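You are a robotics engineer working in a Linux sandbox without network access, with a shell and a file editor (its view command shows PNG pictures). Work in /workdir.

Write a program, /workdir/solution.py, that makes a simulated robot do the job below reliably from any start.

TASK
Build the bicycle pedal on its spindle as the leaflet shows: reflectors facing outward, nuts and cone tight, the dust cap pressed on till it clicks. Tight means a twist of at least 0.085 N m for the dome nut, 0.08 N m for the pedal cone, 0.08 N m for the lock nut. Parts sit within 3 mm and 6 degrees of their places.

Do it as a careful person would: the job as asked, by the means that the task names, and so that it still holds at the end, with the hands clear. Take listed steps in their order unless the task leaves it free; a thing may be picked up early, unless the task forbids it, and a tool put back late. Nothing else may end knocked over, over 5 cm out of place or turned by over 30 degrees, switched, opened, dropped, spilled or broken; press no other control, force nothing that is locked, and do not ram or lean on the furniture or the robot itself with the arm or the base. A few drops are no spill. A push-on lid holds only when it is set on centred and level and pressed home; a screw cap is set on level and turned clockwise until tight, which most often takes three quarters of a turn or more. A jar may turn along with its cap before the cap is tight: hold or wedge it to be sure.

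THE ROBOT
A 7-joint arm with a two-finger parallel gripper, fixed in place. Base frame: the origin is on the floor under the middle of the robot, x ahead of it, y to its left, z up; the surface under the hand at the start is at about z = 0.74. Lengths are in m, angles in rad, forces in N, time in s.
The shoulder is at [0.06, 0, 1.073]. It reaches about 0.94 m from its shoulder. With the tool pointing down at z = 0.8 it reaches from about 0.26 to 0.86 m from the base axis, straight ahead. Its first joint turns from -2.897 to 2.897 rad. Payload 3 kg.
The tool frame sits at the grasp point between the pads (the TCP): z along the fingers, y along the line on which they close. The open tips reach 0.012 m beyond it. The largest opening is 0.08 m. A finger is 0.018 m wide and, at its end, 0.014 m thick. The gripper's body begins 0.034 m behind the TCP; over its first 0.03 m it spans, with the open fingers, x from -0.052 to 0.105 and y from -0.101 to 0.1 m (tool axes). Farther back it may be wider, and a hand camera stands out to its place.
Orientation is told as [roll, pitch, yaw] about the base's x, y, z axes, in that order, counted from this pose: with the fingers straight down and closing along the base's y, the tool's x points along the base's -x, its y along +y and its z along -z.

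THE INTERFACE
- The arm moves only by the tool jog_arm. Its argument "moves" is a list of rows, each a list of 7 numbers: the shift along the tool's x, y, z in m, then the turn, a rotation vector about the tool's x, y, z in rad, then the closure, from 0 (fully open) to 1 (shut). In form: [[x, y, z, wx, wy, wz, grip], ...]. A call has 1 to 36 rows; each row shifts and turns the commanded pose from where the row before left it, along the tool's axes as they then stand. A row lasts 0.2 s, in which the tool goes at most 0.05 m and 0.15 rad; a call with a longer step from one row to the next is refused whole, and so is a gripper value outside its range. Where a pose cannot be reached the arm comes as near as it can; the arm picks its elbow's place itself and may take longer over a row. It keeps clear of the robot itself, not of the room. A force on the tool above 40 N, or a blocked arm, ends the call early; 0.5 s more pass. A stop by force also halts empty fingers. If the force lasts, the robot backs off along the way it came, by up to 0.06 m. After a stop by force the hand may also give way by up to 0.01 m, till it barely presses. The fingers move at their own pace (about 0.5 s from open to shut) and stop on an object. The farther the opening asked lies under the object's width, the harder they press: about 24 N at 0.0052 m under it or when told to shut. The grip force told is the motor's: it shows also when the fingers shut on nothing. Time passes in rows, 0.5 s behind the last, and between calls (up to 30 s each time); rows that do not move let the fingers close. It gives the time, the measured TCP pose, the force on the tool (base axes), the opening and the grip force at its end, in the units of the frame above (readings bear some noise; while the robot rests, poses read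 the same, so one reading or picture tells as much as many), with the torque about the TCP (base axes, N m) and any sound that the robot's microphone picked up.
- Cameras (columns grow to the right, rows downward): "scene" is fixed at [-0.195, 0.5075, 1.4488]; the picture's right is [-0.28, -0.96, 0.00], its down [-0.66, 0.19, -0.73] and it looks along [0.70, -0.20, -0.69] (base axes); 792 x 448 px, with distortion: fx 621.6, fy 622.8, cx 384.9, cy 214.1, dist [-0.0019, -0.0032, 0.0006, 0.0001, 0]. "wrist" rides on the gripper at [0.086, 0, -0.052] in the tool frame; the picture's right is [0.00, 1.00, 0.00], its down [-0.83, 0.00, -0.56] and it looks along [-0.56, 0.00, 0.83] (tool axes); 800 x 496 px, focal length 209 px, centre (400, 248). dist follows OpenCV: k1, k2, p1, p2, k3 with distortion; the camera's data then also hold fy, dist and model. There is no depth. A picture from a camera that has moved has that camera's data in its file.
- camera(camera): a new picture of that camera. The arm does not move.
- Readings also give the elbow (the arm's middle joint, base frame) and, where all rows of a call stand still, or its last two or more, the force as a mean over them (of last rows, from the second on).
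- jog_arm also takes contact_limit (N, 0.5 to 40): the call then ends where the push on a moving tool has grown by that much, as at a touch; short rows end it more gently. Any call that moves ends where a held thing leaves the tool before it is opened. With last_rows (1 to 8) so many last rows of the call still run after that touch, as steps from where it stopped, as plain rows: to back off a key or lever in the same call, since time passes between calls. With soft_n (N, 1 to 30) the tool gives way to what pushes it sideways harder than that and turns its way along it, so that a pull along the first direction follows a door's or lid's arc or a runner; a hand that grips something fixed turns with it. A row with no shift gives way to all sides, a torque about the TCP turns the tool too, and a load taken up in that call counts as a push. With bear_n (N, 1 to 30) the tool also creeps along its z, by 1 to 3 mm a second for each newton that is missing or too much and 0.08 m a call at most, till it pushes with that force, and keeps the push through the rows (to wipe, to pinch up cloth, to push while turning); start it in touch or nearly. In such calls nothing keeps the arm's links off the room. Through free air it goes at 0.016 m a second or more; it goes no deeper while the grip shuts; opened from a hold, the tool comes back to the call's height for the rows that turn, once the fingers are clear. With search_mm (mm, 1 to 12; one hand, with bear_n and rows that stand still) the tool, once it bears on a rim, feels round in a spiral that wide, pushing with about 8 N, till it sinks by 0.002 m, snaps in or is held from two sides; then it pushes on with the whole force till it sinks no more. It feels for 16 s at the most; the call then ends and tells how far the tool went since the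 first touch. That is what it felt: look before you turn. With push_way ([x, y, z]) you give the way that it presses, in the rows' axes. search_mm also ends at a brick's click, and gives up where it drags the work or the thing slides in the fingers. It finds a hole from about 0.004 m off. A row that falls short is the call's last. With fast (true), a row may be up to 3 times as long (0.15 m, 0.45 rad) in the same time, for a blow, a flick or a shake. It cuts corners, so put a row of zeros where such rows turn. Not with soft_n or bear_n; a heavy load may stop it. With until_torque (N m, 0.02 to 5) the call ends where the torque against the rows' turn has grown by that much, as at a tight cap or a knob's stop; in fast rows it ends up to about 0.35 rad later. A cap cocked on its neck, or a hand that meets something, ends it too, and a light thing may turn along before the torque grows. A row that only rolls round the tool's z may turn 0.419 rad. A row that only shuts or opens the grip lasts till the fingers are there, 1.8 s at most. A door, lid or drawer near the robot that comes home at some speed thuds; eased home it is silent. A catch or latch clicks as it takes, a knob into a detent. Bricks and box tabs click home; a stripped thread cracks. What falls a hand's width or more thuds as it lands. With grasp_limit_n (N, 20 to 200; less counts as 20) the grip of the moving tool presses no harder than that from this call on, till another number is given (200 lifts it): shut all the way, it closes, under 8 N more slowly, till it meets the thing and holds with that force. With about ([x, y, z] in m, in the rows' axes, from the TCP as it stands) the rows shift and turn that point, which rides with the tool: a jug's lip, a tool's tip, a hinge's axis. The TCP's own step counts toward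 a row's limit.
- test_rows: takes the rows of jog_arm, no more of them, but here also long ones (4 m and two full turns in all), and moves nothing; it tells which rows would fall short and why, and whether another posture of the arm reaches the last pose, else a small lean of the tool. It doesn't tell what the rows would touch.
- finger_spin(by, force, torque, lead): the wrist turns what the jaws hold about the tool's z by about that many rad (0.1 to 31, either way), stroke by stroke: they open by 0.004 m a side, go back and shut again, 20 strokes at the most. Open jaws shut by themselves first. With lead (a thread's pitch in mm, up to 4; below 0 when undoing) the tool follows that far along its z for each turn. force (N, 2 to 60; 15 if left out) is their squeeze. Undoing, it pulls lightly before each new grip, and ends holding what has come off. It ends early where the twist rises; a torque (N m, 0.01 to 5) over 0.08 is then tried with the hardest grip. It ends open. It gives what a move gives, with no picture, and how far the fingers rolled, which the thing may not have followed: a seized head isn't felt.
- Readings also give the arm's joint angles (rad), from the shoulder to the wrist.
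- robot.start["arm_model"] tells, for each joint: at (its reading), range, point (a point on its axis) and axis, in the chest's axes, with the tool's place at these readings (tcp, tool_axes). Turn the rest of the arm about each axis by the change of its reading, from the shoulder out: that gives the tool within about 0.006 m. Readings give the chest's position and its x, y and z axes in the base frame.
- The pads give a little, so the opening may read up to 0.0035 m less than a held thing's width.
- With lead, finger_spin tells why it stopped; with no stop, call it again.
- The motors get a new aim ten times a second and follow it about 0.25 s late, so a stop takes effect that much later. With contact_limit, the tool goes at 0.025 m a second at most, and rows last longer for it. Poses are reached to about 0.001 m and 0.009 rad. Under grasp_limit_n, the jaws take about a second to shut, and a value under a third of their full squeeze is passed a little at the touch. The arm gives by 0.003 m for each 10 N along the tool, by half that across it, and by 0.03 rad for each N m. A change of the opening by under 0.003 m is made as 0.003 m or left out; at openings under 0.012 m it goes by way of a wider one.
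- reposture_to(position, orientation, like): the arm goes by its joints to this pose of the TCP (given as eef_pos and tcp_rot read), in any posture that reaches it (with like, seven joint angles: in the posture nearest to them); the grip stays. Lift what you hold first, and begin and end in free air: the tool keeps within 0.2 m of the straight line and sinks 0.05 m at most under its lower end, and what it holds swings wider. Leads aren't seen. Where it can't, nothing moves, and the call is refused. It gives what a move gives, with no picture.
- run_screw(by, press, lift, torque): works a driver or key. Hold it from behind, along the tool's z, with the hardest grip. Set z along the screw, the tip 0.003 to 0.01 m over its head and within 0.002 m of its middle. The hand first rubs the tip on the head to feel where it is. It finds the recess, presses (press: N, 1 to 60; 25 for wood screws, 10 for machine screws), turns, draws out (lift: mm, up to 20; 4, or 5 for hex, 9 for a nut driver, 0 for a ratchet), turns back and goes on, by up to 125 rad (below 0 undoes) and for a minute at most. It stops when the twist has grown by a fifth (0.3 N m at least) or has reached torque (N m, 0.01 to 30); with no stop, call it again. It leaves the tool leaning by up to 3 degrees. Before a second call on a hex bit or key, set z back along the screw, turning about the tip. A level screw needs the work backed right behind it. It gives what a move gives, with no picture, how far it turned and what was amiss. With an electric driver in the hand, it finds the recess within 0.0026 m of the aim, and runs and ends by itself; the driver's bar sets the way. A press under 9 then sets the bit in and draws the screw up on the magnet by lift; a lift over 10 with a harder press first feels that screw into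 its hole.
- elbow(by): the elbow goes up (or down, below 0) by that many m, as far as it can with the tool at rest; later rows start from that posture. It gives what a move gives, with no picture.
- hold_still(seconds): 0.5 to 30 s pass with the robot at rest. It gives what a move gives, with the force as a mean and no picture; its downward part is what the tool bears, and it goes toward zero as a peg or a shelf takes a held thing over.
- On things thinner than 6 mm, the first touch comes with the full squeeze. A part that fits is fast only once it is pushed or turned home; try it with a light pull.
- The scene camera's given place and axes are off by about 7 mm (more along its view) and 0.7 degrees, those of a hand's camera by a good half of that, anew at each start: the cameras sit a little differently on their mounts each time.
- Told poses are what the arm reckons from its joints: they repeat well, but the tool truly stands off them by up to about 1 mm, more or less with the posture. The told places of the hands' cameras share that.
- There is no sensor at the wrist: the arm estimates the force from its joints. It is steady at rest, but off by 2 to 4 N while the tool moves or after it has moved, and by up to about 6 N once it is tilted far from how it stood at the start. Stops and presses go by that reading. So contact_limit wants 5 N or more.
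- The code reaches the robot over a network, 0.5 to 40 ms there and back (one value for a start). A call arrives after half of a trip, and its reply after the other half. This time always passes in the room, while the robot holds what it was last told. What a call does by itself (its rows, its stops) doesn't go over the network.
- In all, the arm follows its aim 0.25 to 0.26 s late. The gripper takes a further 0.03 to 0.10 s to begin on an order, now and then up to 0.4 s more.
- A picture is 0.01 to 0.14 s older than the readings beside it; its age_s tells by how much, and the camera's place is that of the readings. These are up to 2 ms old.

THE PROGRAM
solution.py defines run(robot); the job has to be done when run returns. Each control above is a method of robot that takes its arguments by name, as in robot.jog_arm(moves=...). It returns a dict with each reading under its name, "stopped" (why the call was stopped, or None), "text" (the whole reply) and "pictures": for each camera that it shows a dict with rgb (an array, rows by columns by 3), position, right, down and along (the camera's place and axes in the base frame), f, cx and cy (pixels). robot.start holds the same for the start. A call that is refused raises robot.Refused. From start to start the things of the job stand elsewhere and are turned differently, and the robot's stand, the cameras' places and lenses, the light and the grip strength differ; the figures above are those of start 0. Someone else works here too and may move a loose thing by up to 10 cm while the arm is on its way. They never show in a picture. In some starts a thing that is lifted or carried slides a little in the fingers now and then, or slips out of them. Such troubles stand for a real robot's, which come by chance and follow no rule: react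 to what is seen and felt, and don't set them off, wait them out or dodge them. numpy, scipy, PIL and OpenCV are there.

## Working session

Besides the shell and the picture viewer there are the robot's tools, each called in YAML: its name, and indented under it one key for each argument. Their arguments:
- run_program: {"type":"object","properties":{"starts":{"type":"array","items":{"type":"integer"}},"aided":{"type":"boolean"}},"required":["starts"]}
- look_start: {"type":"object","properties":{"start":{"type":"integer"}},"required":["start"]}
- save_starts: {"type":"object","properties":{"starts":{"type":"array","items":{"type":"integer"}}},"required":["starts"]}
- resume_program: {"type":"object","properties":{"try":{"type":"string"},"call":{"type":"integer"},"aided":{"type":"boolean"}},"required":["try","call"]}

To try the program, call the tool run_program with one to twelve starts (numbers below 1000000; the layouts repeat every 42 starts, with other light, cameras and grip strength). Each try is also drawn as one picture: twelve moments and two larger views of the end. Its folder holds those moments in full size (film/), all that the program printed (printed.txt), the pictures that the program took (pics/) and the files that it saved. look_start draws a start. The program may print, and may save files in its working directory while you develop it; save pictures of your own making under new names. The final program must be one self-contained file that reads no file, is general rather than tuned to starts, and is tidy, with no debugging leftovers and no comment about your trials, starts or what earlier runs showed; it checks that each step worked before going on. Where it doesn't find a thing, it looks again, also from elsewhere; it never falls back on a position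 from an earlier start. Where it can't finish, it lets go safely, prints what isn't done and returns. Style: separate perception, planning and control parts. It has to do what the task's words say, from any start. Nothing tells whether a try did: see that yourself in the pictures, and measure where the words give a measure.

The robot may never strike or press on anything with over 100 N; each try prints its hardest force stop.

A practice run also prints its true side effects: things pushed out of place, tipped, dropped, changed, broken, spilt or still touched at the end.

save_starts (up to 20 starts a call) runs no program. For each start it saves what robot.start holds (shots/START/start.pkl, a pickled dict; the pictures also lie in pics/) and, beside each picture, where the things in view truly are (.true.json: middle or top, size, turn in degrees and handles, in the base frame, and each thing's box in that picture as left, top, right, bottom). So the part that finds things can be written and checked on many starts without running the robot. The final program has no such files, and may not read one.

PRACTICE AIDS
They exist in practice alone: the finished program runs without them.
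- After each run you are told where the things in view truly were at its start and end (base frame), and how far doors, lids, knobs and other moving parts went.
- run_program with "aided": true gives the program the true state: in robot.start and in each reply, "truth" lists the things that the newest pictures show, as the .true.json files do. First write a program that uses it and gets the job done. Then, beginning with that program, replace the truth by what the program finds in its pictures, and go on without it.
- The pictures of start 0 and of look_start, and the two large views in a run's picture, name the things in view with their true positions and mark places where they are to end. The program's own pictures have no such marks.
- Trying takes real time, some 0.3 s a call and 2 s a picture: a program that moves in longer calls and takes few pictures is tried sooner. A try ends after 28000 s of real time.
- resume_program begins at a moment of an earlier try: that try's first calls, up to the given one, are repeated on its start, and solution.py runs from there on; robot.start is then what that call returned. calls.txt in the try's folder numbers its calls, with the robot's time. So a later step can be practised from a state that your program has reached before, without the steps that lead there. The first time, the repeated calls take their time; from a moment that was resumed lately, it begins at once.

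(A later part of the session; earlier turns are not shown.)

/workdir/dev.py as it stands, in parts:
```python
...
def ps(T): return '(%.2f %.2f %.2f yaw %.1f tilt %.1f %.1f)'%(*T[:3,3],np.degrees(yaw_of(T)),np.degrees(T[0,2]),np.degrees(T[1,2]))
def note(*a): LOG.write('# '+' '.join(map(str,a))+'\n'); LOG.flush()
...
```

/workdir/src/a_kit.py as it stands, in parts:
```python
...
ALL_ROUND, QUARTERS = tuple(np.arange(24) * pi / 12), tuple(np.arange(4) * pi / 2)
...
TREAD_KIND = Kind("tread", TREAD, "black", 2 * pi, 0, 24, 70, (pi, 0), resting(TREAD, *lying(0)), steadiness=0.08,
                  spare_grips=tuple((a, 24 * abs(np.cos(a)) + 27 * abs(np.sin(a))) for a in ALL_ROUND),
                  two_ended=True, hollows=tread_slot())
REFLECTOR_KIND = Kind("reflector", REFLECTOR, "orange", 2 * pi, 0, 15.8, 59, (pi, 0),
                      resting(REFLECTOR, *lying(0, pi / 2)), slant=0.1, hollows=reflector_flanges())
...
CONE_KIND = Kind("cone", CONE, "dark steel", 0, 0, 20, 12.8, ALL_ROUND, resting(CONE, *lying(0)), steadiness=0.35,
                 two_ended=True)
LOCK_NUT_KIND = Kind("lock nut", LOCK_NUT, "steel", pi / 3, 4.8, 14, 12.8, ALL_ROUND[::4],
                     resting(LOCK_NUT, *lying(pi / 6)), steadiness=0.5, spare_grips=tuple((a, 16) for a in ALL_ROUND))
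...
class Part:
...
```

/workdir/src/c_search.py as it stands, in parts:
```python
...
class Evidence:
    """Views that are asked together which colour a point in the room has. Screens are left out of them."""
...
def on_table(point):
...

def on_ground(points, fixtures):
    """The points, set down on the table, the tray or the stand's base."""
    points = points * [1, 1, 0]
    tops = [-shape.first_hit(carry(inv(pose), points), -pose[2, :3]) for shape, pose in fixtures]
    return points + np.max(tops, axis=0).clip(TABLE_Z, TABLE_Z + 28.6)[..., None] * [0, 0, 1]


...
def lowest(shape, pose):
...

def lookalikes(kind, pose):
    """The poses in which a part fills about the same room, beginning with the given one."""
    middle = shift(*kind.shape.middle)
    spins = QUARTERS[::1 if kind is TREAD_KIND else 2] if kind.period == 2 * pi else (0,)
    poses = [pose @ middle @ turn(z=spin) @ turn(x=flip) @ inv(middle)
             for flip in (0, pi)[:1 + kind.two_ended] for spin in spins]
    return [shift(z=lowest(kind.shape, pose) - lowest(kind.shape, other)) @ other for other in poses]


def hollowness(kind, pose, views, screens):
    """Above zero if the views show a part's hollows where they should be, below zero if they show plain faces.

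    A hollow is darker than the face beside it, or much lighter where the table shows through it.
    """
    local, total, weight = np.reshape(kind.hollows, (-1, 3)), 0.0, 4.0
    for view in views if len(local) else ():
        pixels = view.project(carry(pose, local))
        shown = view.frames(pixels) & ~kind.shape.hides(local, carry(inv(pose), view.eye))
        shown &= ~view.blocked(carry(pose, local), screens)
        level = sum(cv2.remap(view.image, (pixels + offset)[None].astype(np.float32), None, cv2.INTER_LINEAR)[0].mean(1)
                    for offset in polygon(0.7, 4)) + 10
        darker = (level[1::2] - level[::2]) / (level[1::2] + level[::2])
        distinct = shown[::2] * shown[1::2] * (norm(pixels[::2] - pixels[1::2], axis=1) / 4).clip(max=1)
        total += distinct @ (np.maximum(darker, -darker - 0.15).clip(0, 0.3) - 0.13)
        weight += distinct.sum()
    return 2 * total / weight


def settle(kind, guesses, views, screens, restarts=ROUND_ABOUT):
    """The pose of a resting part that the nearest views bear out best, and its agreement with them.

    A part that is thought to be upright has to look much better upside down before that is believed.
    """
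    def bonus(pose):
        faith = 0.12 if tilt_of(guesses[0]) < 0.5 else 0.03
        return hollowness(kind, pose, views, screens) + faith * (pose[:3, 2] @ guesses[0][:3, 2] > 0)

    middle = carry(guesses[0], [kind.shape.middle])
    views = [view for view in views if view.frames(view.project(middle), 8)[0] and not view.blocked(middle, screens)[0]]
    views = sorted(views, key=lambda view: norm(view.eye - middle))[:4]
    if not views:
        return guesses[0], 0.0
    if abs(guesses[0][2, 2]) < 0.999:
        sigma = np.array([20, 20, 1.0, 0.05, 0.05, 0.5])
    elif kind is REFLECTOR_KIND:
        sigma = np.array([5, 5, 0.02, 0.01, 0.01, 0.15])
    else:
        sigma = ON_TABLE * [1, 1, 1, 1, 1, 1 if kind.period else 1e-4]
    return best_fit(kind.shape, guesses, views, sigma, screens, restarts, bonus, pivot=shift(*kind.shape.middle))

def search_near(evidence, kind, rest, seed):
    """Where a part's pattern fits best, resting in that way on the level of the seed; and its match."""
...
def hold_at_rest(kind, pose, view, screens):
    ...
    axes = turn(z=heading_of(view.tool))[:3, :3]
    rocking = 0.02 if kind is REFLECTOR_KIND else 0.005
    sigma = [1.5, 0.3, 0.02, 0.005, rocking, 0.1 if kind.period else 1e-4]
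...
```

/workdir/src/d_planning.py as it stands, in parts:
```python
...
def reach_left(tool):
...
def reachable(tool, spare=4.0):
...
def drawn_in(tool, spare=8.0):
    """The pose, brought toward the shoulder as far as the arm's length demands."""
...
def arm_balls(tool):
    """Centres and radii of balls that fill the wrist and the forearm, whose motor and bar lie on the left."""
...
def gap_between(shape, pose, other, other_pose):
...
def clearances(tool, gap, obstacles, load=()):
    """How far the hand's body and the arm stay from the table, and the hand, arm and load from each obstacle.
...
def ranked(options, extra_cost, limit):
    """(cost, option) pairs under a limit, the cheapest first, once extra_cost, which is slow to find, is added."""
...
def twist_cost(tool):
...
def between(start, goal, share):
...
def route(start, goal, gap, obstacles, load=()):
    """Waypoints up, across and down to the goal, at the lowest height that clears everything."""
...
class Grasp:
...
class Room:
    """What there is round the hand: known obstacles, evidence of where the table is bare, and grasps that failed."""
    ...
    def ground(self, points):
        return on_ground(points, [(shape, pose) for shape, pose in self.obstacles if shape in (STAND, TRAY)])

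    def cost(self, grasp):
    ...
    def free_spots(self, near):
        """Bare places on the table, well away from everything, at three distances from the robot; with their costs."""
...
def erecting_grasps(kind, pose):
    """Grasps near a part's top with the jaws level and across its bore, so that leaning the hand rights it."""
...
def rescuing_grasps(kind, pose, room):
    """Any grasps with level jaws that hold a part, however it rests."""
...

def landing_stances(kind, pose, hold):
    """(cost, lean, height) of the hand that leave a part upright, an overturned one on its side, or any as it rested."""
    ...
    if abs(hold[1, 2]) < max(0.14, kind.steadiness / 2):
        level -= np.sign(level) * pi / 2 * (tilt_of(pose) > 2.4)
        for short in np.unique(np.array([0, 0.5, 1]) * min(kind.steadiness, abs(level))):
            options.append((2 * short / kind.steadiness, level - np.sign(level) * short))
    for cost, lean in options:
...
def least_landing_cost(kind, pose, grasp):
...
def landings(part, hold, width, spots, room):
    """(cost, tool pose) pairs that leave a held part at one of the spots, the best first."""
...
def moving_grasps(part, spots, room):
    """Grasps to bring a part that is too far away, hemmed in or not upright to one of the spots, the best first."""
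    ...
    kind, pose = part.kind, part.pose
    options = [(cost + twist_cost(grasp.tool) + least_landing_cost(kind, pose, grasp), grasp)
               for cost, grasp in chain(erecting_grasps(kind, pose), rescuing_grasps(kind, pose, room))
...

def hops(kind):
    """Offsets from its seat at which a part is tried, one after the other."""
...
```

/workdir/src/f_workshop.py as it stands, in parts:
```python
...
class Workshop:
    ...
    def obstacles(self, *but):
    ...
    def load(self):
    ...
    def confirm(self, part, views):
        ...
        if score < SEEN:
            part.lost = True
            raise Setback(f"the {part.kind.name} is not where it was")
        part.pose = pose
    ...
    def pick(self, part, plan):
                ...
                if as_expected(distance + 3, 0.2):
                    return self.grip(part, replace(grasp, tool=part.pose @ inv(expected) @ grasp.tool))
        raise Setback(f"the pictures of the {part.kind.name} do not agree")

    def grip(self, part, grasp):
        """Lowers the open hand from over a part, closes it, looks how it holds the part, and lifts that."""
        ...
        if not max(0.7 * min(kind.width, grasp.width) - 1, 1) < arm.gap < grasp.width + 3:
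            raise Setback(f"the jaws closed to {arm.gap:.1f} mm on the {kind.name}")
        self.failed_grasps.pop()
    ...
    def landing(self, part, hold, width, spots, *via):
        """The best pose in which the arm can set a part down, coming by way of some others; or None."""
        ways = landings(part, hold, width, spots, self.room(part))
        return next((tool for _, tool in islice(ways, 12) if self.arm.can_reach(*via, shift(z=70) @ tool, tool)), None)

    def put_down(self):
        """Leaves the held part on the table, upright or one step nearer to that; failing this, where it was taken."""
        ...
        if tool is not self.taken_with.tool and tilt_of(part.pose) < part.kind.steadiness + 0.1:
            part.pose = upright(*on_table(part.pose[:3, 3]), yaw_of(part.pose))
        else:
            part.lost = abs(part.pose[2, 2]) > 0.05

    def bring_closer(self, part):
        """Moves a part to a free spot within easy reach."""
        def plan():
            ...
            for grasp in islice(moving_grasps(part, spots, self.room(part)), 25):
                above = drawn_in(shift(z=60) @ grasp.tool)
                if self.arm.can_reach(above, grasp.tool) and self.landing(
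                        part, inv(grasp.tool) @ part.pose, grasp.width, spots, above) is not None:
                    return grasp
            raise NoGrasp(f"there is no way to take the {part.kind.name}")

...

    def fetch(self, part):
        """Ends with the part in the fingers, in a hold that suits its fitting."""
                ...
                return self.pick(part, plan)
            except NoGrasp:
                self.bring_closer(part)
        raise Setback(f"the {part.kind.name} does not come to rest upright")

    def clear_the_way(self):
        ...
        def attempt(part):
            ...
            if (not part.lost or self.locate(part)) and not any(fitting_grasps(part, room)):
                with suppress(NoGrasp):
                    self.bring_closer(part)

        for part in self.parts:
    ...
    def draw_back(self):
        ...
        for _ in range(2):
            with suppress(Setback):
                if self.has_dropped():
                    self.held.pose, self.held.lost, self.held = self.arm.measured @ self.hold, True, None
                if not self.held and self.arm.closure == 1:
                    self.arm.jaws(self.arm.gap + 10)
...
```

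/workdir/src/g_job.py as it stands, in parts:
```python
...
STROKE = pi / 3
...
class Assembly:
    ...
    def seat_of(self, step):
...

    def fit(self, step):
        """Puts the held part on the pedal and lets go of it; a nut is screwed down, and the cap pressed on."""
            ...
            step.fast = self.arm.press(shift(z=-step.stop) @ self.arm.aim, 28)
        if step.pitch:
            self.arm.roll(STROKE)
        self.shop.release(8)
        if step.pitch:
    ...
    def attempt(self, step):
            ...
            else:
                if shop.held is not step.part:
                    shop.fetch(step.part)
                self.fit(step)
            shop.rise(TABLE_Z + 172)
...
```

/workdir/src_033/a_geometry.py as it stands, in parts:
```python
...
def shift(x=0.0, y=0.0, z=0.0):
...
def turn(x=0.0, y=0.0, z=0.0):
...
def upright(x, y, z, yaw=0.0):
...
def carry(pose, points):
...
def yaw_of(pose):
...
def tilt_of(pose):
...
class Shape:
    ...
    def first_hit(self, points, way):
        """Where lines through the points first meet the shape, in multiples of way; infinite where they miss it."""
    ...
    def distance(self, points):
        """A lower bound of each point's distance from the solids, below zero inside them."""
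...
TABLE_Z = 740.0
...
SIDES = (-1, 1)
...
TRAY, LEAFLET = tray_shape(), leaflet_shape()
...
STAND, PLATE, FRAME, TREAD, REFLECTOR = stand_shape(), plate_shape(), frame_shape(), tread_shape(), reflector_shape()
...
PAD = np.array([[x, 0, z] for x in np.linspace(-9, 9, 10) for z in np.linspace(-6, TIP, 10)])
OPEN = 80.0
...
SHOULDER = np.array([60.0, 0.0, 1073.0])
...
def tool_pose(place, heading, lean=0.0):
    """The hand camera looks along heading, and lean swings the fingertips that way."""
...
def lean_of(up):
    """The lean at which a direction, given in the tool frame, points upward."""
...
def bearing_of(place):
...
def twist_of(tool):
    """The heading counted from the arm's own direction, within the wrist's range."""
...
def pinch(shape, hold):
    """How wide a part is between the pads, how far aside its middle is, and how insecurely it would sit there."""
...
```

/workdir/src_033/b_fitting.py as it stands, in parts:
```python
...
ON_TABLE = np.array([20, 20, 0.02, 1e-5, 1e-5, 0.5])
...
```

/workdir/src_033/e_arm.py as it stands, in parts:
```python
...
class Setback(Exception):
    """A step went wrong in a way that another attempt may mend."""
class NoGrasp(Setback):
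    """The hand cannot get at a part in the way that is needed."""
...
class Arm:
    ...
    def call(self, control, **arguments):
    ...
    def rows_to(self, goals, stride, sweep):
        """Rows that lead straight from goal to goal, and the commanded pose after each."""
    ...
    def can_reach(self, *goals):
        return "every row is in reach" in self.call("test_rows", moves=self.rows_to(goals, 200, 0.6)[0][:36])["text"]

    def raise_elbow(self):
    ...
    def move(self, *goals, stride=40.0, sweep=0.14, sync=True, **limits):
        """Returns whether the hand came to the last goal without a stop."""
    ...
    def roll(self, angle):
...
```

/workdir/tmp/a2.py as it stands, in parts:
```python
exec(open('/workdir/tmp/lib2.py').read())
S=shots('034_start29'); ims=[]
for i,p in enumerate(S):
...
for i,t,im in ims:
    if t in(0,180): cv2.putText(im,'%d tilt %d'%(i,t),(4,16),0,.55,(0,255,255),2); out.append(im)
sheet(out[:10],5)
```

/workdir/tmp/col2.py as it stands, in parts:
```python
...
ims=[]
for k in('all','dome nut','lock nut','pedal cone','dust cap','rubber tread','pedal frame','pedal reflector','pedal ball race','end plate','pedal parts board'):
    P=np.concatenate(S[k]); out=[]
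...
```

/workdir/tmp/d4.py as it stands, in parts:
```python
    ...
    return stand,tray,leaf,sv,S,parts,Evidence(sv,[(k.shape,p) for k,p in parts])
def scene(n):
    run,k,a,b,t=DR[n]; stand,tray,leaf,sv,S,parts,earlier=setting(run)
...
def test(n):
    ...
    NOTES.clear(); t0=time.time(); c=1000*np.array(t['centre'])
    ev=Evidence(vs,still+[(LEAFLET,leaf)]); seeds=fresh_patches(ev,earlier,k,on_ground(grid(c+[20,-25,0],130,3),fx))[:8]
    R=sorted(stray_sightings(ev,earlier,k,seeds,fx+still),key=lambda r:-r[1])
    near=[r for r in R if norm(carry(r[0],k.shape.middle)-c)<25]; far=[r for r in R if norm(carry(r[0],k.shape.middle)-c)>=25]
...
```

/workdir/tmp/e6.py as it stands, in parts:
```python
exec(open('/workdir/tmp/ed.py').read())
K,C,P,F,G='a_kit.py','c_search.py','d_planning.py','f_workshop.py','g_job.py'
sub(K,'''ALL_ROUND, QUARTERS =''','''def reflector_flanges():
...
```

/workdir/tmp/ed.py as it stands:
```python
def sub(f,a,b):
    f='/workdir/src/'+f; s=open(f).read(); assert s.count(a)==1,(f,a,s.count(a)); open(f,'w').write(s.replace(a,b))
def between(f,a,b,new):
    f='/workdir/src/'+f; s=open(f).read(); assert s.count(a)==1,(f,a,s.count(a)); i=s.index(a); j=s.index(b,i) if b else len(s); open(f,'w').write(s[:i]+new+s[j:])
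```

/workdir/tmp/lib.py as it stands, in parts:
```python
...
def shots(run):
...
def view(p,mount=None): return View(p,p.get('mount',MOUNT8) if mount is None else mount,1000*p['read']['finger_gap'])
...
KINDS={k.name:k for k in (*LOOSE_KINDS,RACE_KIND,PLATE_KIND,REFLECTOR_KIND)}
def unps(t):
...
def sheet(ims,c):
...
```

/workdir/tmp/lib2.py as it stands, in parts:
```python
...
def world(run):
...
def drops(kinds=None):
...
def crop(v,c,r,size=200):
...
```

```bash
cd /workdir; cp -r src src_034; cat > tmp/e7.py <<'E'
exec(open('/workdir/tmp/ed.py').read())
sub('c_search.py','''def hollowness(kind''','''def overturned(kind, pose):
    return pose @ shift(*kind.shape.middle) @ turn(x=pi) @ shift(*-kind.shape.middle)


@lru_cache
def ways_down(kind):
    """The directions, in a part's own axes, that may point down when it rests on level ground."""
    return np.array([-(pose @ turn(z=spin))[2, :3] for rest in kind.rests for pose in lookalikes(kind, rest)
                     for spin in np.arange(0, 2 * pi - 0.01, kind.period or 0.05)])


def laid_flat(kind, pose, things):
    """The pose in which a part rests on level ground, if that is near the given one and there is room; else None."""
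    down, shape = -pose[2, :3], kind.shape
    way = ways_down(kind)[(ways_down(kind) @ down).argmax()]
    axis = np.cross(way, down)
    swing = axis * np.arctan2(norm(axis), way @ down) / max(norm(axis), 1e-9)
    flat = pose @ shift(*shape.middle) @ turn(*swing) @ shift(*-shape.middle)
    flat = shift(z=on_ground(carry(flat, [shape.middle]), things)[0, 2] - lowest(shape, flat)) @ flat
    near = norm(carry(flat, shape.skeleton) - carry(pose, shape.skeleton), axis=1).max() < 8
    return flat if near and all(gap_between(shape, flat, *thing) > -2 for thing in things) else None


def hollowness(kind''')
between('c_search.py','def lookalikes(','def overturned','''def lookalikes(kind, pose):
    """The poses in which a part fills about the same room, beginning with the given one."""
    middle = shift(*kind.shape.middle)
    spins = QUARTERS[::1 if kind is TREAD_KIND else 2] if kind.period == 2 * pi else (0,)
    poses = [pose @ middle @ turn(z=spin) @ inv(middle) for spin in spins]
    poses += [overturned(kind, other) for other in poses if kind.two_ended]
    return [shift(z=lowest(kind.shape, pose) - lowest(kind.shape, other)) @ other for other in poses]


''')
between('c_search.py','''    if abs(guesses[0][2, 2]) < 0.999:''','def search_near','''    fit = partial(best_fit, kind.shape, views=views, things=screens, restarts=restarts, bonus=bonus,
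                  pivot=shift(*kind.shape.middle))
    if abs(guesses[0][2, 2]) > 0.999:
        level = ON_TABLE * [1, 1, 1, 1, 1, 1 if kind.period else 1e-4]
        return fit(guesses, sigma=[5, 5, 0.02, 0.01, 0.01, 0.15] if kind is REFLECTOR_KIND else level)
    pose, score = fit(guesses, sigma=[20, 20, 1.0, 0.05, 0.05, 0.5])
    flat = laid_flat(kind, pose, screens)
    flat, flat_score = (None, -1) if flat is None else fit([flat], sigma=ON_TABLE)
    note('  flat %.2f free %.2f' % (flat_score, score))  #D
    return (flat, flat_score) if flat_score > score - 0.12 else (pose, score)


''')
sub('c_search.py','''def on_ground(points, fixtures):
    """The points, set down on the table, the tray or the stand's base."""
    points = points * [1, 1, 0]
    tops = [-shape.first_hit(carry(inv(pose), points), -pose[2, :3]) for shape, pose in fixtures]
    return points + np.max(tops, axis=0).clip(TABLE_Z, TABLE_Z + 28.6)[..., None] * [0, 0, 1]
''','''def on_ground(points, things):
    """The points, set down on the table or, if they are among the things, on the tray or the stand's base."""
    points, tops = points * [1, 1, 0], np.full(points.shape[:-1], TABLE_Z)
    for shape, pose in things:
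        if shape in (STAND, TRAY):
            tops = np.maximum(tops, -shape.first_hit(carry(inv(pose), points), -pose[2, :3]))
    return points + tops.clip(max=TABLE_Z + 28.6)[..., None] * [0, 0, 1]
''')
sub('d_planning.py',"on_ground(points, [(shape, pose) for shape, pose in self.obstacles if shape in (STAND, TRAY)])","on_ground(points, self.obstacles)")
sub('c_search.py',"rocking = 0.02 if kind is REFLECTOR_KIND else 0.005","rocking = 0.02 if kind is REFLECTOR_KIND and pose[2, 2] > 0.95 else 0.002")
sub('d_planning.py','''        level -= np.sign(level) * pi / 2 * (tilt_of(pose) > 2.4)
        for short in np.unique(np.array([0, 0.5, 1]) * min(kind.steadiness, abs(level))):
''','''        on_its_head = tilt_of(pose) > 2.4
        level -= np.sign(level) * pi / 2 * on_its_head
        for short in np.unique(np.array([0, 0.5, 1]) * min(kind.steadiness, abs(level)) * (not on_its_head)):
''')
sub('e_arm.py','''        return "every row is in reach" in self.call("test_rows", moves=self.rows_to(goals, 200, 0.6)[0][:36])["text"]
''','''        with suppress(Setback):
            return "every row is in reach" in self.call("test_rows", moves=self.rows_to(goals, 200, 0.6)[0][:36])["text"]
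        return False
''')
between('f_workshop.py','''        ways = landings(part, hold, width, spots, self.room(part))''','    def put_down','''        room, start = self.room(part), (self.arm.aim, *via)[-1]
        for _, tool in islice(landings(part, hold, width, spots, room), 12):
            way = route(start, drawn_in(shift(z=60) @ tool, 4), width, room.obstacles, [(part.kind.shape, hold)])
            if self.arm.can_reach(*via, *way, tool):
                return tool
        return None

''')
sub('f_workshop.py','''            part.pose = upright(*on_table(part.pose[:3, 3]), yaw_of(part.pose))
        else:
            part.lost = abs(part.pose[2, 2]) > 0.05
''','''            part.pose = upright(*on_table(part.pose[:3, 3]), yaw_of(part.pose))
            part.lost = part.kind is REFLECTOR_KIND     # it topples easily, which a single view does not show
        else:
            part.lost = 0.08 < abs(part.pose[2, 2]) < 0.99
''')
sub('f_workshop.py','''                above = drawn_in(shift(z=60) @ grasp.tool)
                if self.arm.can_reach(above, grasp.tool) and self.landing(
                        part, inv(grasp.tool) @ part.pose, grasp.width, spots, above) is not None:
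                    return grasp
''','''                way = route(self.arm.aim, drawn_in(shift(z=60) @ grasp.tool), grasp.gap, self.obstacles())
                if self.arm.can_reach(*way, grasp.tool) and self.landing(
                        part, inv(grasp.tool) @ part.pose, grasp.width, spots, *way) is not None:
                    return grasp
''')
sub('f_workshop.py','''    def fetch(self, part):''','''    def make_room(self, part):
        """Moves aside the loose part that is most in the way of taking another."""
        loose = [other for other in self.parts if not (other.fitted or other.lost or other is part)]
        room = self.room(part, *loose)
        grasp = next(moving_grasps(part, room.free_spots(part.pose[:3, 3]), room), None)
        gaps = clearances(grasp.tool, grasp.gap, [(other.kind.shape, other.pose) for other in loose])[1:] if grasp else ()
        if min(gaps, default=np.inf) > 10:
            raise NoGrasp(f"there is no way to take the {part.kind.name}")
        note(' MAKE ROOM', loose[gaps.argmin()].kind.name, gaps.min())  #D
        self.bring_closer(loose[gaps.argmin()])

    def shift_about(self, part):
        """Does something about a part that cannot be taken for fitting as it rests."""
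        try:
            self.bring_closer(part)
        except NoGrasp:
            self.make_room(part)

    def fetch(self, part):''')
sub('f_workshop.py','''            except NoGrasp:
                self.bring_closer(part)
''','''            except NoGrasp:
                self.shift_about(part)
''')
sub('f_workshop.py','''                with suppress(NoGrasp):
                    self.bring_closer(part)
''','''                with suppress(NoGrasp):
                    self.shift_about(part)
''')
sub('f_workshop.py','''            raise Setback(f"the jaws closed to''','''            part.lost = True
            raise Setback(f"the jaws closed to''')
sub('f_workshop.py','''                    return self.grip(part, replace(grasp, tool=part.pose @ inv(expected) @ grasp.tool))
''','''                    tool = part.pose @ inv(expected) @ grasp.tool
                    return self.grip(part, replace(grasp, tool=shift(z=max(0, (grasp.tool - tool)[2, 3])) @ tool))
''')
sub('g_job.py','''                if shop.held is not step.part:
                    shop.fetch(step.part)
''','''                shop.fetch(step.part)
''')
sub('g_job.py','''        if step.pitch:
            self.arm.roll(STROKE)
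''','''        if step.kind in (CONE_KIND, LOCK_NUT_KIND):
            self.feel_for_thread(step)
        if step.pitch:
            self.arm.roll(STROKE)
''')
sub('g_job.py','''    def fit(self, step):''','''    def feel_for_thread(self, step):
        """A nut that is upside down, which may not show, slides past the thread when it is pushed on."""
        arm, shop = self.arm, self.shop
        start = arm.aim
        arm.move(shift(z=2 - step.stop) @ start, shift(z=1 - step.stop) @ start, stride=1.2, contact_limit=7)
        note('  felt', (arm.measured @ shop.hold - self.seat_of(step))[:3, 3].round(1), arm.force)  #D
        if (arm.measured @ shop.hold - self.seat_of(step))[2, 3] < 0.4 * step.stop:
            shop.hold, step.part.pose = overturned(step.kind, shop.hold), overturned(step.kind, step.part.pose)
            raise Setback(f"the {step.name} is upside down")
        arm.move(start, sync=False)

    def fit(self, step):''')
E
python tmp/e7.py; sed -i 's/seeds=fresh_patches(ev,earlier,k,on_ground(grid(c+\[20,-25,0\],130,3),fx))/table=TABLE(run); seeds=fresh_patches(ev,earlier,k,on_ground(grid(c+[20,-25,0],130,3),fx),table)/; s/stray_sightings(ev,earlier,k,seeds,fx+still)/stray_sightings(ev,earlier,k,seeds,table,fx+still)/; s/^def scene(n):/@lru_cache(1)\ndef TABLE(run): return table_top(Evidence(setting(run)[3]),setting(run)[0][:3,3])\ndef scene(n):/' tmp/d4.py
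(timeout 560 python tmp/d4.py 'range(30)' > tmp/o1.txt 2>&1 &) ; timeout 560 python tmp/d4.py 'range(30,len(DR))' > tmp/o2.txt 2>&1; sleep 15; cat tmp/o1.txt tmp/o2.txt | cut -c1-72 | sed 's/| false/F/'
```

```text
 0 reflector z3 t 90 | merit 1.41 err 0.8 tilt  90 yaw -114/ -90 F
 1 lock nut  z4 t  0 | merit 1.53 err 0.8 tilt   0 yaw   71/  70 F
 2 reflector z13 t 90 | merit 1.30 err 1.5 tilt  90 yaw  100/ -34 | fals
 3 tread     z13 t 90 | merit 1.06 err 0.9 tilt  90 yaw   18/ -88 | fals
 4 ball race z28 t  0 | merit 1.17 err 1.3 tilt   0 yaw  -53/ -69 | fals
 5 ball race z15 t 17 | merit 1.22 err 1.0 tilt  22 yaw   15/ -32 | fals
 6 dome nut  z7 t  0 | merit 1.45 err 1.0 tilt   0 yaw    0/   8 F
 7 frame     z42 t  0 | merit 1.08 err 2.0 tilt   0 yaw  136/ 136 | fals
 8 cone      z144 t 32 | MISSED F 0.91 [-58  90   9] 9s
 9 reflector z10 t104 | merit 1.14 err 2.6 tilt  69 yaw   46/  57 | fals
10 tread     z13 t 90 | merit 1.35 err 1.0 tilt  90 yaw  -53/-164 | fals
11 dome nut  z36 t 90 | merit 1.35 err 0.5 tilt  90 yaw  112/-158 | fals
12 cone      z5 t  0 | merit 1.37 err 0.4 tilt   0 yaw    0/ -14 F
13 tread     z12 t 90 | merit 1.23 err 0.8 tilt  90 yaw -132/-132 | fals
14 frame     z14 t 92 | merit 1.01 err 0.9 tilt  92 yaw -178/   1 | fals
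15 reflector z10 t105 | merit 1.29 err 0.9 tilt 105 yaw   50/  50 | fals
16 ball race z2 t180 | merit 1.16 err 0.7 tilt   0 yaw    0/ -26 F
17 lock nut  z38 t 49 | merit 1.09 err 0.9 tilt  48 yaw   46/   0 | fals
18 ball race z12 t180 | merit 1.11 err 0.5 tilt   0 yaw    0/  87 | fals
19 tread     z13 t 90 | merit 1.27 err 1.1 tilt  90 yaw  -95/ -46 | fals
20 tread     z13 t 90 | merit 1.25 err 1.7 tilt  90 yaw   54/  20 | fals
21 frame     z19 t100 | merit 1.14 err 2.4 tilt 101 yaw  -22/ 158 | fals
22 ball race z12 t  0 | merit 1.12 err 0.7 tilt   0 yaw   -0/-104 | fals
23 reflector z3 t 90 | merit 1.35 err 1.2 tilt  90 yaw -170/-162 F
24 reflector z29 t 90 | merit 0.86 err 17.9 tilt 144 yaw   -4/ -67 | fal
25 cone      z9 t 90 | merit 1.17 err 1.6 tilt  90 yaw   56/ 144 F
30 frame     z14 t 92 | merit 1.26 err 0.7 tilt  92 yaw -111/-111 | fals
31 tread     z18 t 80 | merit 1.26 err 2.0 tilt  80 yaw   10/  10 | fals
32 reflector z9 t102 | merit 1.05 err 2.7 tilt 103 yaw  -71/ -65 F
33 tread     z34 t  0 | merit 1.41 err 1.6 tilt   0 yaw  -25/ -25 | fals
34 dome nut  z6 t 90 | merit 1.52 err 2.4 tilt  90 yaw -103/ 163 F
35 dust cap  z15 t 90 | MISSED F 0.00  0s
36 reflector z9 t 99 | merit 1.20 err 0.9 tilt  80 yaw -153/-155 F
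37 ball race z12 t180 | merit 1.07 err 1.6 tilt   0 yaw   -0/ -16 | fals
38 lock nut  z7 t 90 | merit 1.33 err 1.4 tilt  90 yaw  -79/ -81 F
39 end plate z27 t 47 | merit 0.18 err 25.0 tilt   0 yaw   71/-110 | fal
40 ball race z12 t180 | merit 1.05 err 1.5 tilt   0 yaw   -0/-161 | fals
41 reflector z11 t 76 | merit 1.50 err 0.9 tilt 104 yaw  -45/ -45 | fals
42 reflector z3 t 90 | merit 1.38 err 0.6 tilt  90 yaw   -7/ 176 F
43 ball race z2 t  0 | merit 1.19 err 0.8 tilt   0 yaw   -0/  16 F
44 frame     z15 t 95 | merit 1.34 err 0.9 tilt  92 yaw  133/ 133 | fals
45 lock nut  z34 t  0 | merit 1.52 err 1.5 tilt   0 yaw  -15/  45 | fals
46 tread     z12 t 90 | merit 1.15 err 0.7 tilt  90 yaw  -88/ -88 | fals
47 ball race z12 t180 | merit 0.95 err 0.9 tilt   0 yaw   -0/ -17 | fals
48 tread     z27 t 73 | merit 0.93 err 5.5 tilt  81 yaw   -4/ -53 | fals
49 end plate z31 t 25 | merit 0.78 err 4.6 tilt  20 yaw  142/ -41 | fals
50 dome nut  z7 t  0 | merit 1.52 err 0.5 tilt   0 yaw    0/-127 F
51 dust cap  z15 t 90 | merit 1.31 err 1.1 tilt  90 yaw  -97/ 173 | fals
52 reflector z3 t 90 | merit 1.43 err 0.4 tilt  90 yaw   69/  77 F
53 tread     z28 t118 | merit 1.24 err 0.9 tilt 118 yaw  116/ 116 | fals
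54 dome nut  z37 t  0 | merit 1.11 err 1.7 tilt   0 yaw    0/ 113 | fals
55 cone      z5 t180 | merit 1.42 err 0.7 tilt 180 yaw   -0/ 101 F
56 tread     z18 t 97 | merit 1.46 err 1.0 tilt  97 yaw  145/ 145 | fals
57 frame     z14 t 92 | merit 1.14 err 1.7 tilt  92 yaw   60/  60 | fals
58 reflector z10 t103 | merit 1.41 err 0.5 tilt 102 yaw   22/  12 | fals
59 ball race z32 t  0 | merit 1.02 err 0.6 tilt   2 yaw   27/ -55 | fals
```

```bash
cd /workdir; cat > tmp/a4.py <<'E'
exec(open('/workdir/tmp/lib2.py').read())
DR=drops(); out=[]
for n in (43,22,4,16,18,37):
    run,k,a,b,t=DR[n]; S=shots(run); c=1000*np.array(t['centre'])
    vs=sorted([view(S[i]) for i in range(a+1,b+1)],key=lambda v:norm(v.eye-c))
    im=crop(vs[0],c,14,210); cv2.putText(im,'%d tilt %d'%(n,t['tilt']),(4,16),0,.55,(0,255,255),2); out.append(im)
for run in ['034_start21']:
    S=shots(run)
    for p in S:
        if 'race gripped' in p['tag'] or 'race hover' in p['tag']:
            v=view(p); t=min([t for t in p['truth'] if t['name']=='pedal ball race'],key=lambda t:norm(1000*np.array(t['centre'])-v.tool[:3,3]))
            im=crop(v,1000*np.array(t['centre']),14,210); cv2.putText(im,'%s %d'%(p['tag'][-7:],t['tilt']),(4,16),0,.55,(0,255,255),2); out.append(im)
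for run in ['034_start29','034_start20','034_start26','034_start31','033_start19','033_start22','033_start25','033_start28']:
    S=shots(run)
    for p in S:
        if 'race hover' in p['tag']:
            v=view(p); t=min([t for t in p['truth'] if t['name']=='pedal ball race'],key=lambda t:norm(1000*np.array(t['centre'])-v.tool[:3,3]))
            if t['tilt']>90 and len(out)<12: im=crop(v,1000*np.array(t['centre']),14,210); cv2.putText(im,'%s %d'%(p['tag'][-7:],t['tilt']),(4,16),0,.55,(0,255,255),2); out.append(im)
sheet(out,6)
E
python tmp/a4.py
```

```text
(no output)
```

View /workdir/tmp/m1.png

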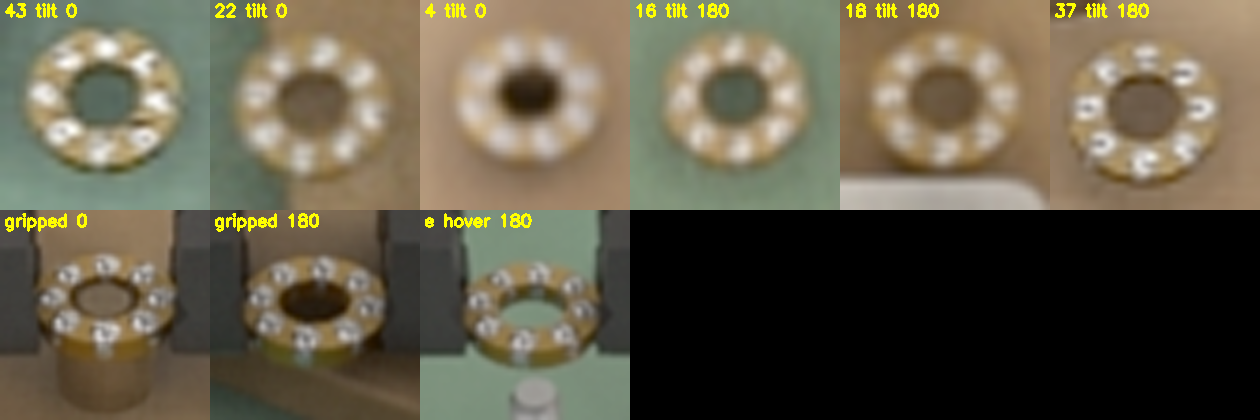

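```bash
cd /workdir; python - <<'E'
exec(open('/workdir/tmp/lib2.py').read())
stand,tray,leaf,views,S=world('031_start37')
L=open('runs/031_start37/log.txt').read()
print('stand',ps(stand),'r %.0f b %.0f'%(norm(stand[:2,3]-SHOULDER[:2]),np.degrees(bearing_of(stand[:3,3]))),'leaf',ps(leaf),'tray',ps(tray))
for m in re.finditer(r'# found (.*?) (\(.*?\))',L):
    P=unps(m[2]); print(m[1],P[:2,3].round(),'r %.0f b %.0f'%(norm(P[:2,3]-SHOULDER[:2]),np.degrees(bearing_of(P[:3,3]))),'stand',carry(inv(stand),P[:3,3]).round(),'leaf',carry(inv(leaf),P[:3,3]).round())
cv2.imwrite('tmp/m1.png',cv2.rotate(views[1].image[...,::-1].astype(np.uint8),cv2.ROTATE_180))
W=pickle.load(open('tmp/worlds42.pkl','rb')); print(type(W),str(W[0] if not isinstance(W,dict) else list(W.items())[0])[:300])
E
grep -n "LEAFLET\b\|HAND_BODY\|CAMERA_HOUSING\|def hand_shape\|^PAD\|^TIP" src/a_geometry.py; sed -n '/^def hand_shape/,/^def pinch/p' src/a_geometry.py | head -40
```

```text
stand (288.11 641.16 740.00 yaw 134.9 tilt 0.0 0.0) r 681 b 70 leaf (392.12 886.00 740.00 yaw -49.7 tilt 0.0 -0.0) tray (434.89 523.70 739.99 yaw -29.5 tilt 0.0 0.0)
cone [350. 696.] r 754 b 67 stand [ -5. -83.  -0.] leaf [ 118. -155.   -0.]
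dome nut [337. 833.] r 878 b 72 stand [ 101. -171.    0.] leaf [  5. -76.   0.]
dome nut [278. 725.] r 757 b 73 stand [ 67. -52.   0.] leaf [  49. -191.    0.]
lock nut [475. 732.] r 842 b 60 stand [ -67. -197.   -0.] leaf [171. -36.  -0.]
tread [209. 564.] r 583 b 75 stand [  1. 111.  -0.] leaf [ 127. -348.   -0.]
tread [158. 648.] r 656 b 81 stand [97. 87. -0.] leaf [  30. -332.   -0.]
dust cap [140. 569.] r 575 b 82 stand [ 54. 156.  -0.] leaf [  78. -397.   -0.]
frame [ 33. 712.] r 712 b 92 stand [230. 131.  -0.] leaf [ -99. -386.   -0.]
<class 'dict'> (0, (array([[-7.06601649e-01, -7.07611553e-01, -1.79317248e-07,
         3.95239697e+02],
       [ 7.07611553e-01, -7.06601649e-01, -9.30025092e-08,
         3.94729870e+02],
       [-6.08962135e-08, -1.92602683e-07,  1.00000000e+00,
         7.39999997e+02],
       [ 0.00000000e+00,  0.00000000e+00
285:TRAY, LEAFLET = tray_shape(), leaflet_shape()
292:TIP = 12.0
293:PAD = np.array([[x, 0, z] for x in np.linspace(-9, 9, 10) for z in np.linspace(-6, TIP, 10)])
330:def hand_shape(gap, tip=TIP):
352:CAMERA_HOUSING = Shape().solid(rectangle(78, 112, -16, 16), -78, -40).solid(rectangle(30, 90, -6, 6), -115, -62)
353:HAND_BODY = np.concatenate([*hand_shape(0).corners[:3], CAMERA_HOUSING.corners[0]])
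def hand_shape(gap, tip=TIP):
    shape = Shape().solid(rectangle(-24, 24, -101, 101), -100, -34).solid(rectangle(-52, -28, -21, 21), -92, -53)
    shape.solid(rectangle(-32, -24, -50, 50), -100, -42)
    for side in SIDES:
        for inner, outer, z0, z1 in ((0, 13.5, -6, tip), (7, 20, -16, -6), (10, 26, -34, -16)):
            y0, y1 = sorted((side * (gap / 2 + inner), side * (gap / 2 + outer)))
            shape.solid(rectangle(-9, 9, y0, y1), z0, z1)
    return shape


def pinch(shape, hold):
```

View /workdir/tmp/m1.png

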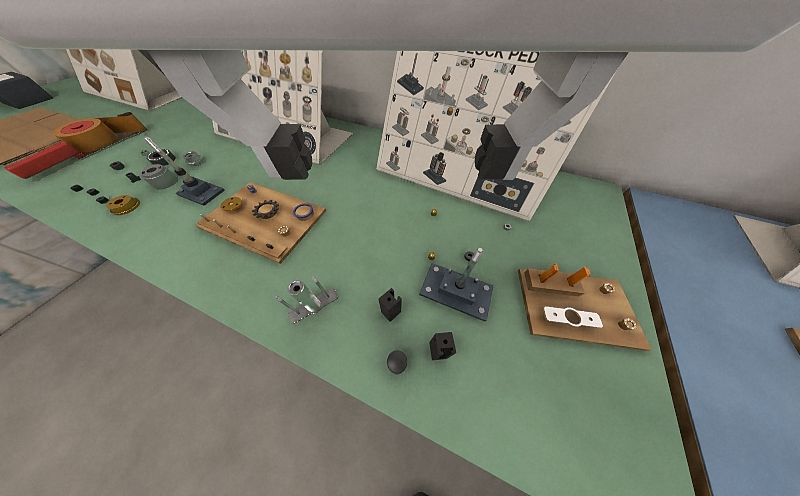

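```bash
cd /workdir; cat > tmp/a5.py <<'E'
exec(open('/workdir/tmp/lib2.py').read())
stand,tray,leaf,views,S=world('031_start37')
L=open('runs/031_start37/log.txt').read()
parts=[Part(KINDS[m[1]],unps(m[2])) for m in re.finditer(r'# found (.*?) (\(.*?\))',L)]
part=parts[1]; k=part.kind
obs=[(STAND,stand),(TRAY,tray),(LEAFLET,leaf)]+[(p.kind.shape,p.pose) for p in parts if p is not part]
room=Room(obs,Evidence(views))
res=[]
for c,g in chain(erecting_grasps(k,part.pose),rescuing_grasps(k,part.pose,room)):
    if reachable(g.tool,2): res.append((clearances(g.tool,g.gap,obs).min(),c,room.cost(g),reach_left(g.tool),np.degrees(lean_of(g.tool[2,:3])),np.degrees(twist_of(g.tool)),clearances(g.tool,g.gap,obs).argmin()))
for r in sorted(res,reverse=True)[:8]: print(np.round(r,1))
print('fine')
res=[]; b=bearing_of(part.pose[:3,3])
for tw,lean,aside in product(np.radians(np.arange(-60,241,5)),np.radians(np.arange(-55,56,2.5)),(-7,-4,0,4,7)):
    t0=tool_pose((0,0,0),b+tw,lean); pad=carry(t0,PAD); point=carry(part.pose,[0,0,7.5])
    z=max(point[2]-pad[:,2].mean(),TABLE_Z+.8-pad[:,2].min()); touching=pad[abs(pad[:,2]+z-point[2])<3].mean(0)
    tool=shift(*(point-touching+aside*np.cross(t0[:3,1],[0,0,1]))[:2],z)@t0
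    if reachable(tool,3):
        cl=clearances(tool,28,obs); res.append((cl.min(),aside,reach_left(tool),np.degrees(lean),np.degrees(tw),cl.argmin(),pinch(k.shape,inv(tool)@part.pose)[2]))
for a in (0,4,7):
  for r in sorted([r for r in res if abs(r[1])==a],reverse=True)[:4]: print(np.round(r,1))
E
python tmp/a5.py; sed -n '/^def pinch/,/^$/p' src/a_geometry.py | head -5;  sed -n '/^def pinch/,$p' src/a_geometry.py | sed -n 3,16p
```

```text
[ -9.9   2.4 216.6   2.4 -35.  153.2   1. ]
[-15.7   2.4   inf   2.4  35.  -26.8   0. ]
[-25.4   2.1   inf   2.6  30.  -11.7   1. ]
[-25.4   2.1 286.6   2.6 -30.  168.3   1. ]
[-25.8   2.7   inf   7.4  40.  -26.8   8. ]
[-25.8   2.7 449.8   7.4 -40.  153.2   8. ]
[-25.8   1.7 456.2   4.  -40.  153.3   8. ]
[-25.8   1.7   inf   4.   40.  -26.7   8. ]
fine
[-21.4   0.    4.5 -37.5 160.    1.    0.5]
[-21.4   0.    4.5  37.5 -20.    1.    0.5]
[-25.    0.    7.1 -40.  160.    8.    0.5]
[-25.5   0.    4.3  35.  -15.    1.    0.4]
[-12.3   4.    3.6 -35.  155.    1.    0.7]
[-15.7  -4.    3.6  35.  -25.    0.    0.7]
[-15.9   4.    5.6 -37.5 155.    8.    0.7]
[-17.7   4.    3.1 -32.5 160.    1.    0.6]
[-10.6   7.    3.2 -32.5 155.    1.    1.3]
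[-10.7  -7.    3.2  32.5 -25.    0.    1.3]
[-11.9   7.    6.1 -35.  155.    1.    1.3]
[-15.7  -7.    6.1  35.  -25.    0.    1.3]
def pinch(shape, hold):
    """How wide a part is between the pads, how far aside its middle is, and how insecurely it would sit there."""
    points, way = carry(inv(hold), PAD), hold[1, :3]
    left, right = shape.first_hit(points, way), -shape.first_hit(points, -way)
    if np.isfinite(left).sum() < 4:
    points, way = carry(inv(hold), PAD), hold[1, :3]
    left, right = shape.first_hit(points, way), -shape.first_hit(points, -way)
    if np.isfinite(left).sum() < 4:
        return 0.0, 0.0, np.inf
    width, patches = right.max() - left.min(), (PAD[left < left.min() + 0.3], PAD[right > right.max() - 0.3])
    skew = norm(patches[0].mean(0) - patches[1].mean(0)) / max(width, 1)
    slips = skew > 0.4 or any(patch[:, 2].min() > TIP - 1 for patch in patches)
    return width, left.min() + width / 2, np.inf if slips else 6 * skew + 3 / min(map(len, patches))


CAMERA_HOUSING = Shape().solid(rectangle(78, 112, -16, 16), -78, -40).solid(rectangle(30, 90, -6, 6), -115, -62)
HAND_BODY = np.concatenate([*hand_shape(0).corners[:3], CAMERA_HOUSING.corners[0]])
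```

```bash
cd /workdir; cat > tmp/e8.py <<'E'
exec(open('/workdir/tmp/ed.py').read())
between('d_planning.py','''    options = [(cost + twist_cost(grasp.tool) + least_landing_cost(kind, pose, grasp), grasp)''','def hops','''    centred = [*erecting_grasps(kind, pose), *rescuing_grasps(kind, pose, room)]
    for grasps in (centred, sweeping_grasps(centred)):
        options = [(cost + twist_cost(grasp.tool) + least_landing_cost(kind, pose, grasp), grasp)
                   for cost, grasp in grasps if reachable(grasp.tool)]
        free = ranked(options, lambda grasp: room.cost(grasp) + 0.2 * (reach_left(grasp.tool) < 10), 40)
        for batch in iter(lambda: list(islice(free, 8)), []):
            yield from (grasp for _, grasp in ranked(batch, further_cost, 45))


''')
sub('d_planning.py','''def landing_stances(''','''def sweeping_grasps(grasps):
    """The grasps with the jaws wide open and off to one side, so that one of them draws the part in as they close."""
    for (cost, grasp), side in product(grasps, SIDES):
        yield cost, Grasp(grasp.tool @ shift(y=side * (OPEN - grasp.gap) / 2), grasp.width, OPEN)


def landing_stances(''')
E
python tmp/e8.py; cat > tmp/a5.py <<'E'
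exec(open('/workdir/tmp/lib2.py').read())
import time
stand,tray,leaf,views,S=world('031_start37')
L=open('runs/031_start37/log.txt').read()
parts=[Part(KINDS[m[1]],unps(m[2])) for m in re.finditer(r'# found (.*?) (\(.*?\))',L)]
part=parts[1]; k=part.kind
obs=[(STAND,stand),(TRAY,tray),(LEAFLET,leaf)]+[(p.kind.shape,p.pose) for p in parts if p is not part]
room=Room(obs,Evidence(views)); t0=time.time()
for g in islice(moving_grasps(part,room.free_spots(part.pose[:3,3]),room),5):
    print(g.gap,clearances(g.tool,g.gap,obs).round(),'%.1f'%room.cost(g),np.round([reach_left(g.tool),np.degrees(lean_of(g.tool[2,:3])),np.degrees(twist_of(g.tool))]),(inv(g.tool)@part.pose)[:3,3].round(),[round(clearances(drawn_in(shift(z=h)@g.tool,s),g.gap,obs).min()) for h,s in((10,4),(26,4),(60,8),(100,8))],time.time()-t0)
E
python tmp/a5.py
```

```text
(no output)
```

```bash
cd /workdir; cat >> tmp/a5.py <<'E'
res=[]
for c,g in sweeping_grasps(list(erecting_grasps(k,part.pose))):
    if reachable(g.tool,3):
        cen,rad=arm_balls(g.tool); d=STAND.distance(carry(inv(stand),cen))-rad; cl=clearances(g.tool,g.gap,obs)
        res.append((cl.min(),cl.argmin(),cl[1],d.argmin(),room.cost(g),reach_left(g.tool),np.degrees(lean_of(g.tool[2,:3])),np.degrees(twist_of(g.tool)),(inv(g.tool)@part.pose)[1,3]))
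np.set_printoptions(suppress=True)
for r in sorted(res,reverse=True)[:8]: print(np.round(r,1))
print()
for r in sorted(res,key=lambda r:-r[2])[:8]: print(np.round(r,1))
E
python tmp/a5.py
```

```text
[ -6.4   1.   -6.4   5.  160.4   7.5 -35.  139.4 -26. ]
[ -7.9   1.   -7.9   5.  176.1   4.8 -35.  139.6 -26. ]
[-15.7   0.   -6.4   5.    inf   7.5  35.  -40.6  26. ]
[-15.7   0.   -7.9   5.    inf   4.8  35.  -40.4  26. ]
[-18.6   1.  -18.6   4.  427.1  13.4 -45.  181.7  26. ]
[-19.7   1.  -19.7   5.  227.    5.2 -30.  181.7  26. ]
[-19.7   1.  -19.7   5.    inf   5.2  30.    1.7 -26. ]
[-20.    1.  -20.    5.  441.3   9.6 -45.  181.7  26. ]

[-52.4   8.   -1.3   5.  687.2  18.2 -50.  139.4 -26. ]
[-52.4   8.   -1.3   5.    inf  18.2  50.  -40.6  26. ]
[-38.9   8.   -2.9   5.    inf  15.7  45.  -40.6  26. ]
[-38.9   8.   -2.9   5.  498.4  15.7 -45.  139.4 -26. ]
[-48.7   8.   -4.    5.    inf  15.5  50.  -40.4  26. ]
[-48.7   8.   -4.    5.  698.1  15.5 -50.  139.6 -26. ]
[-25.6   0.   -5.2   5.    inf  12.2  40.  -40.6  26. ]
[-21.8   8.   -5.2   5.  327.6  12.2 -40.  139.4 -26. ]
```

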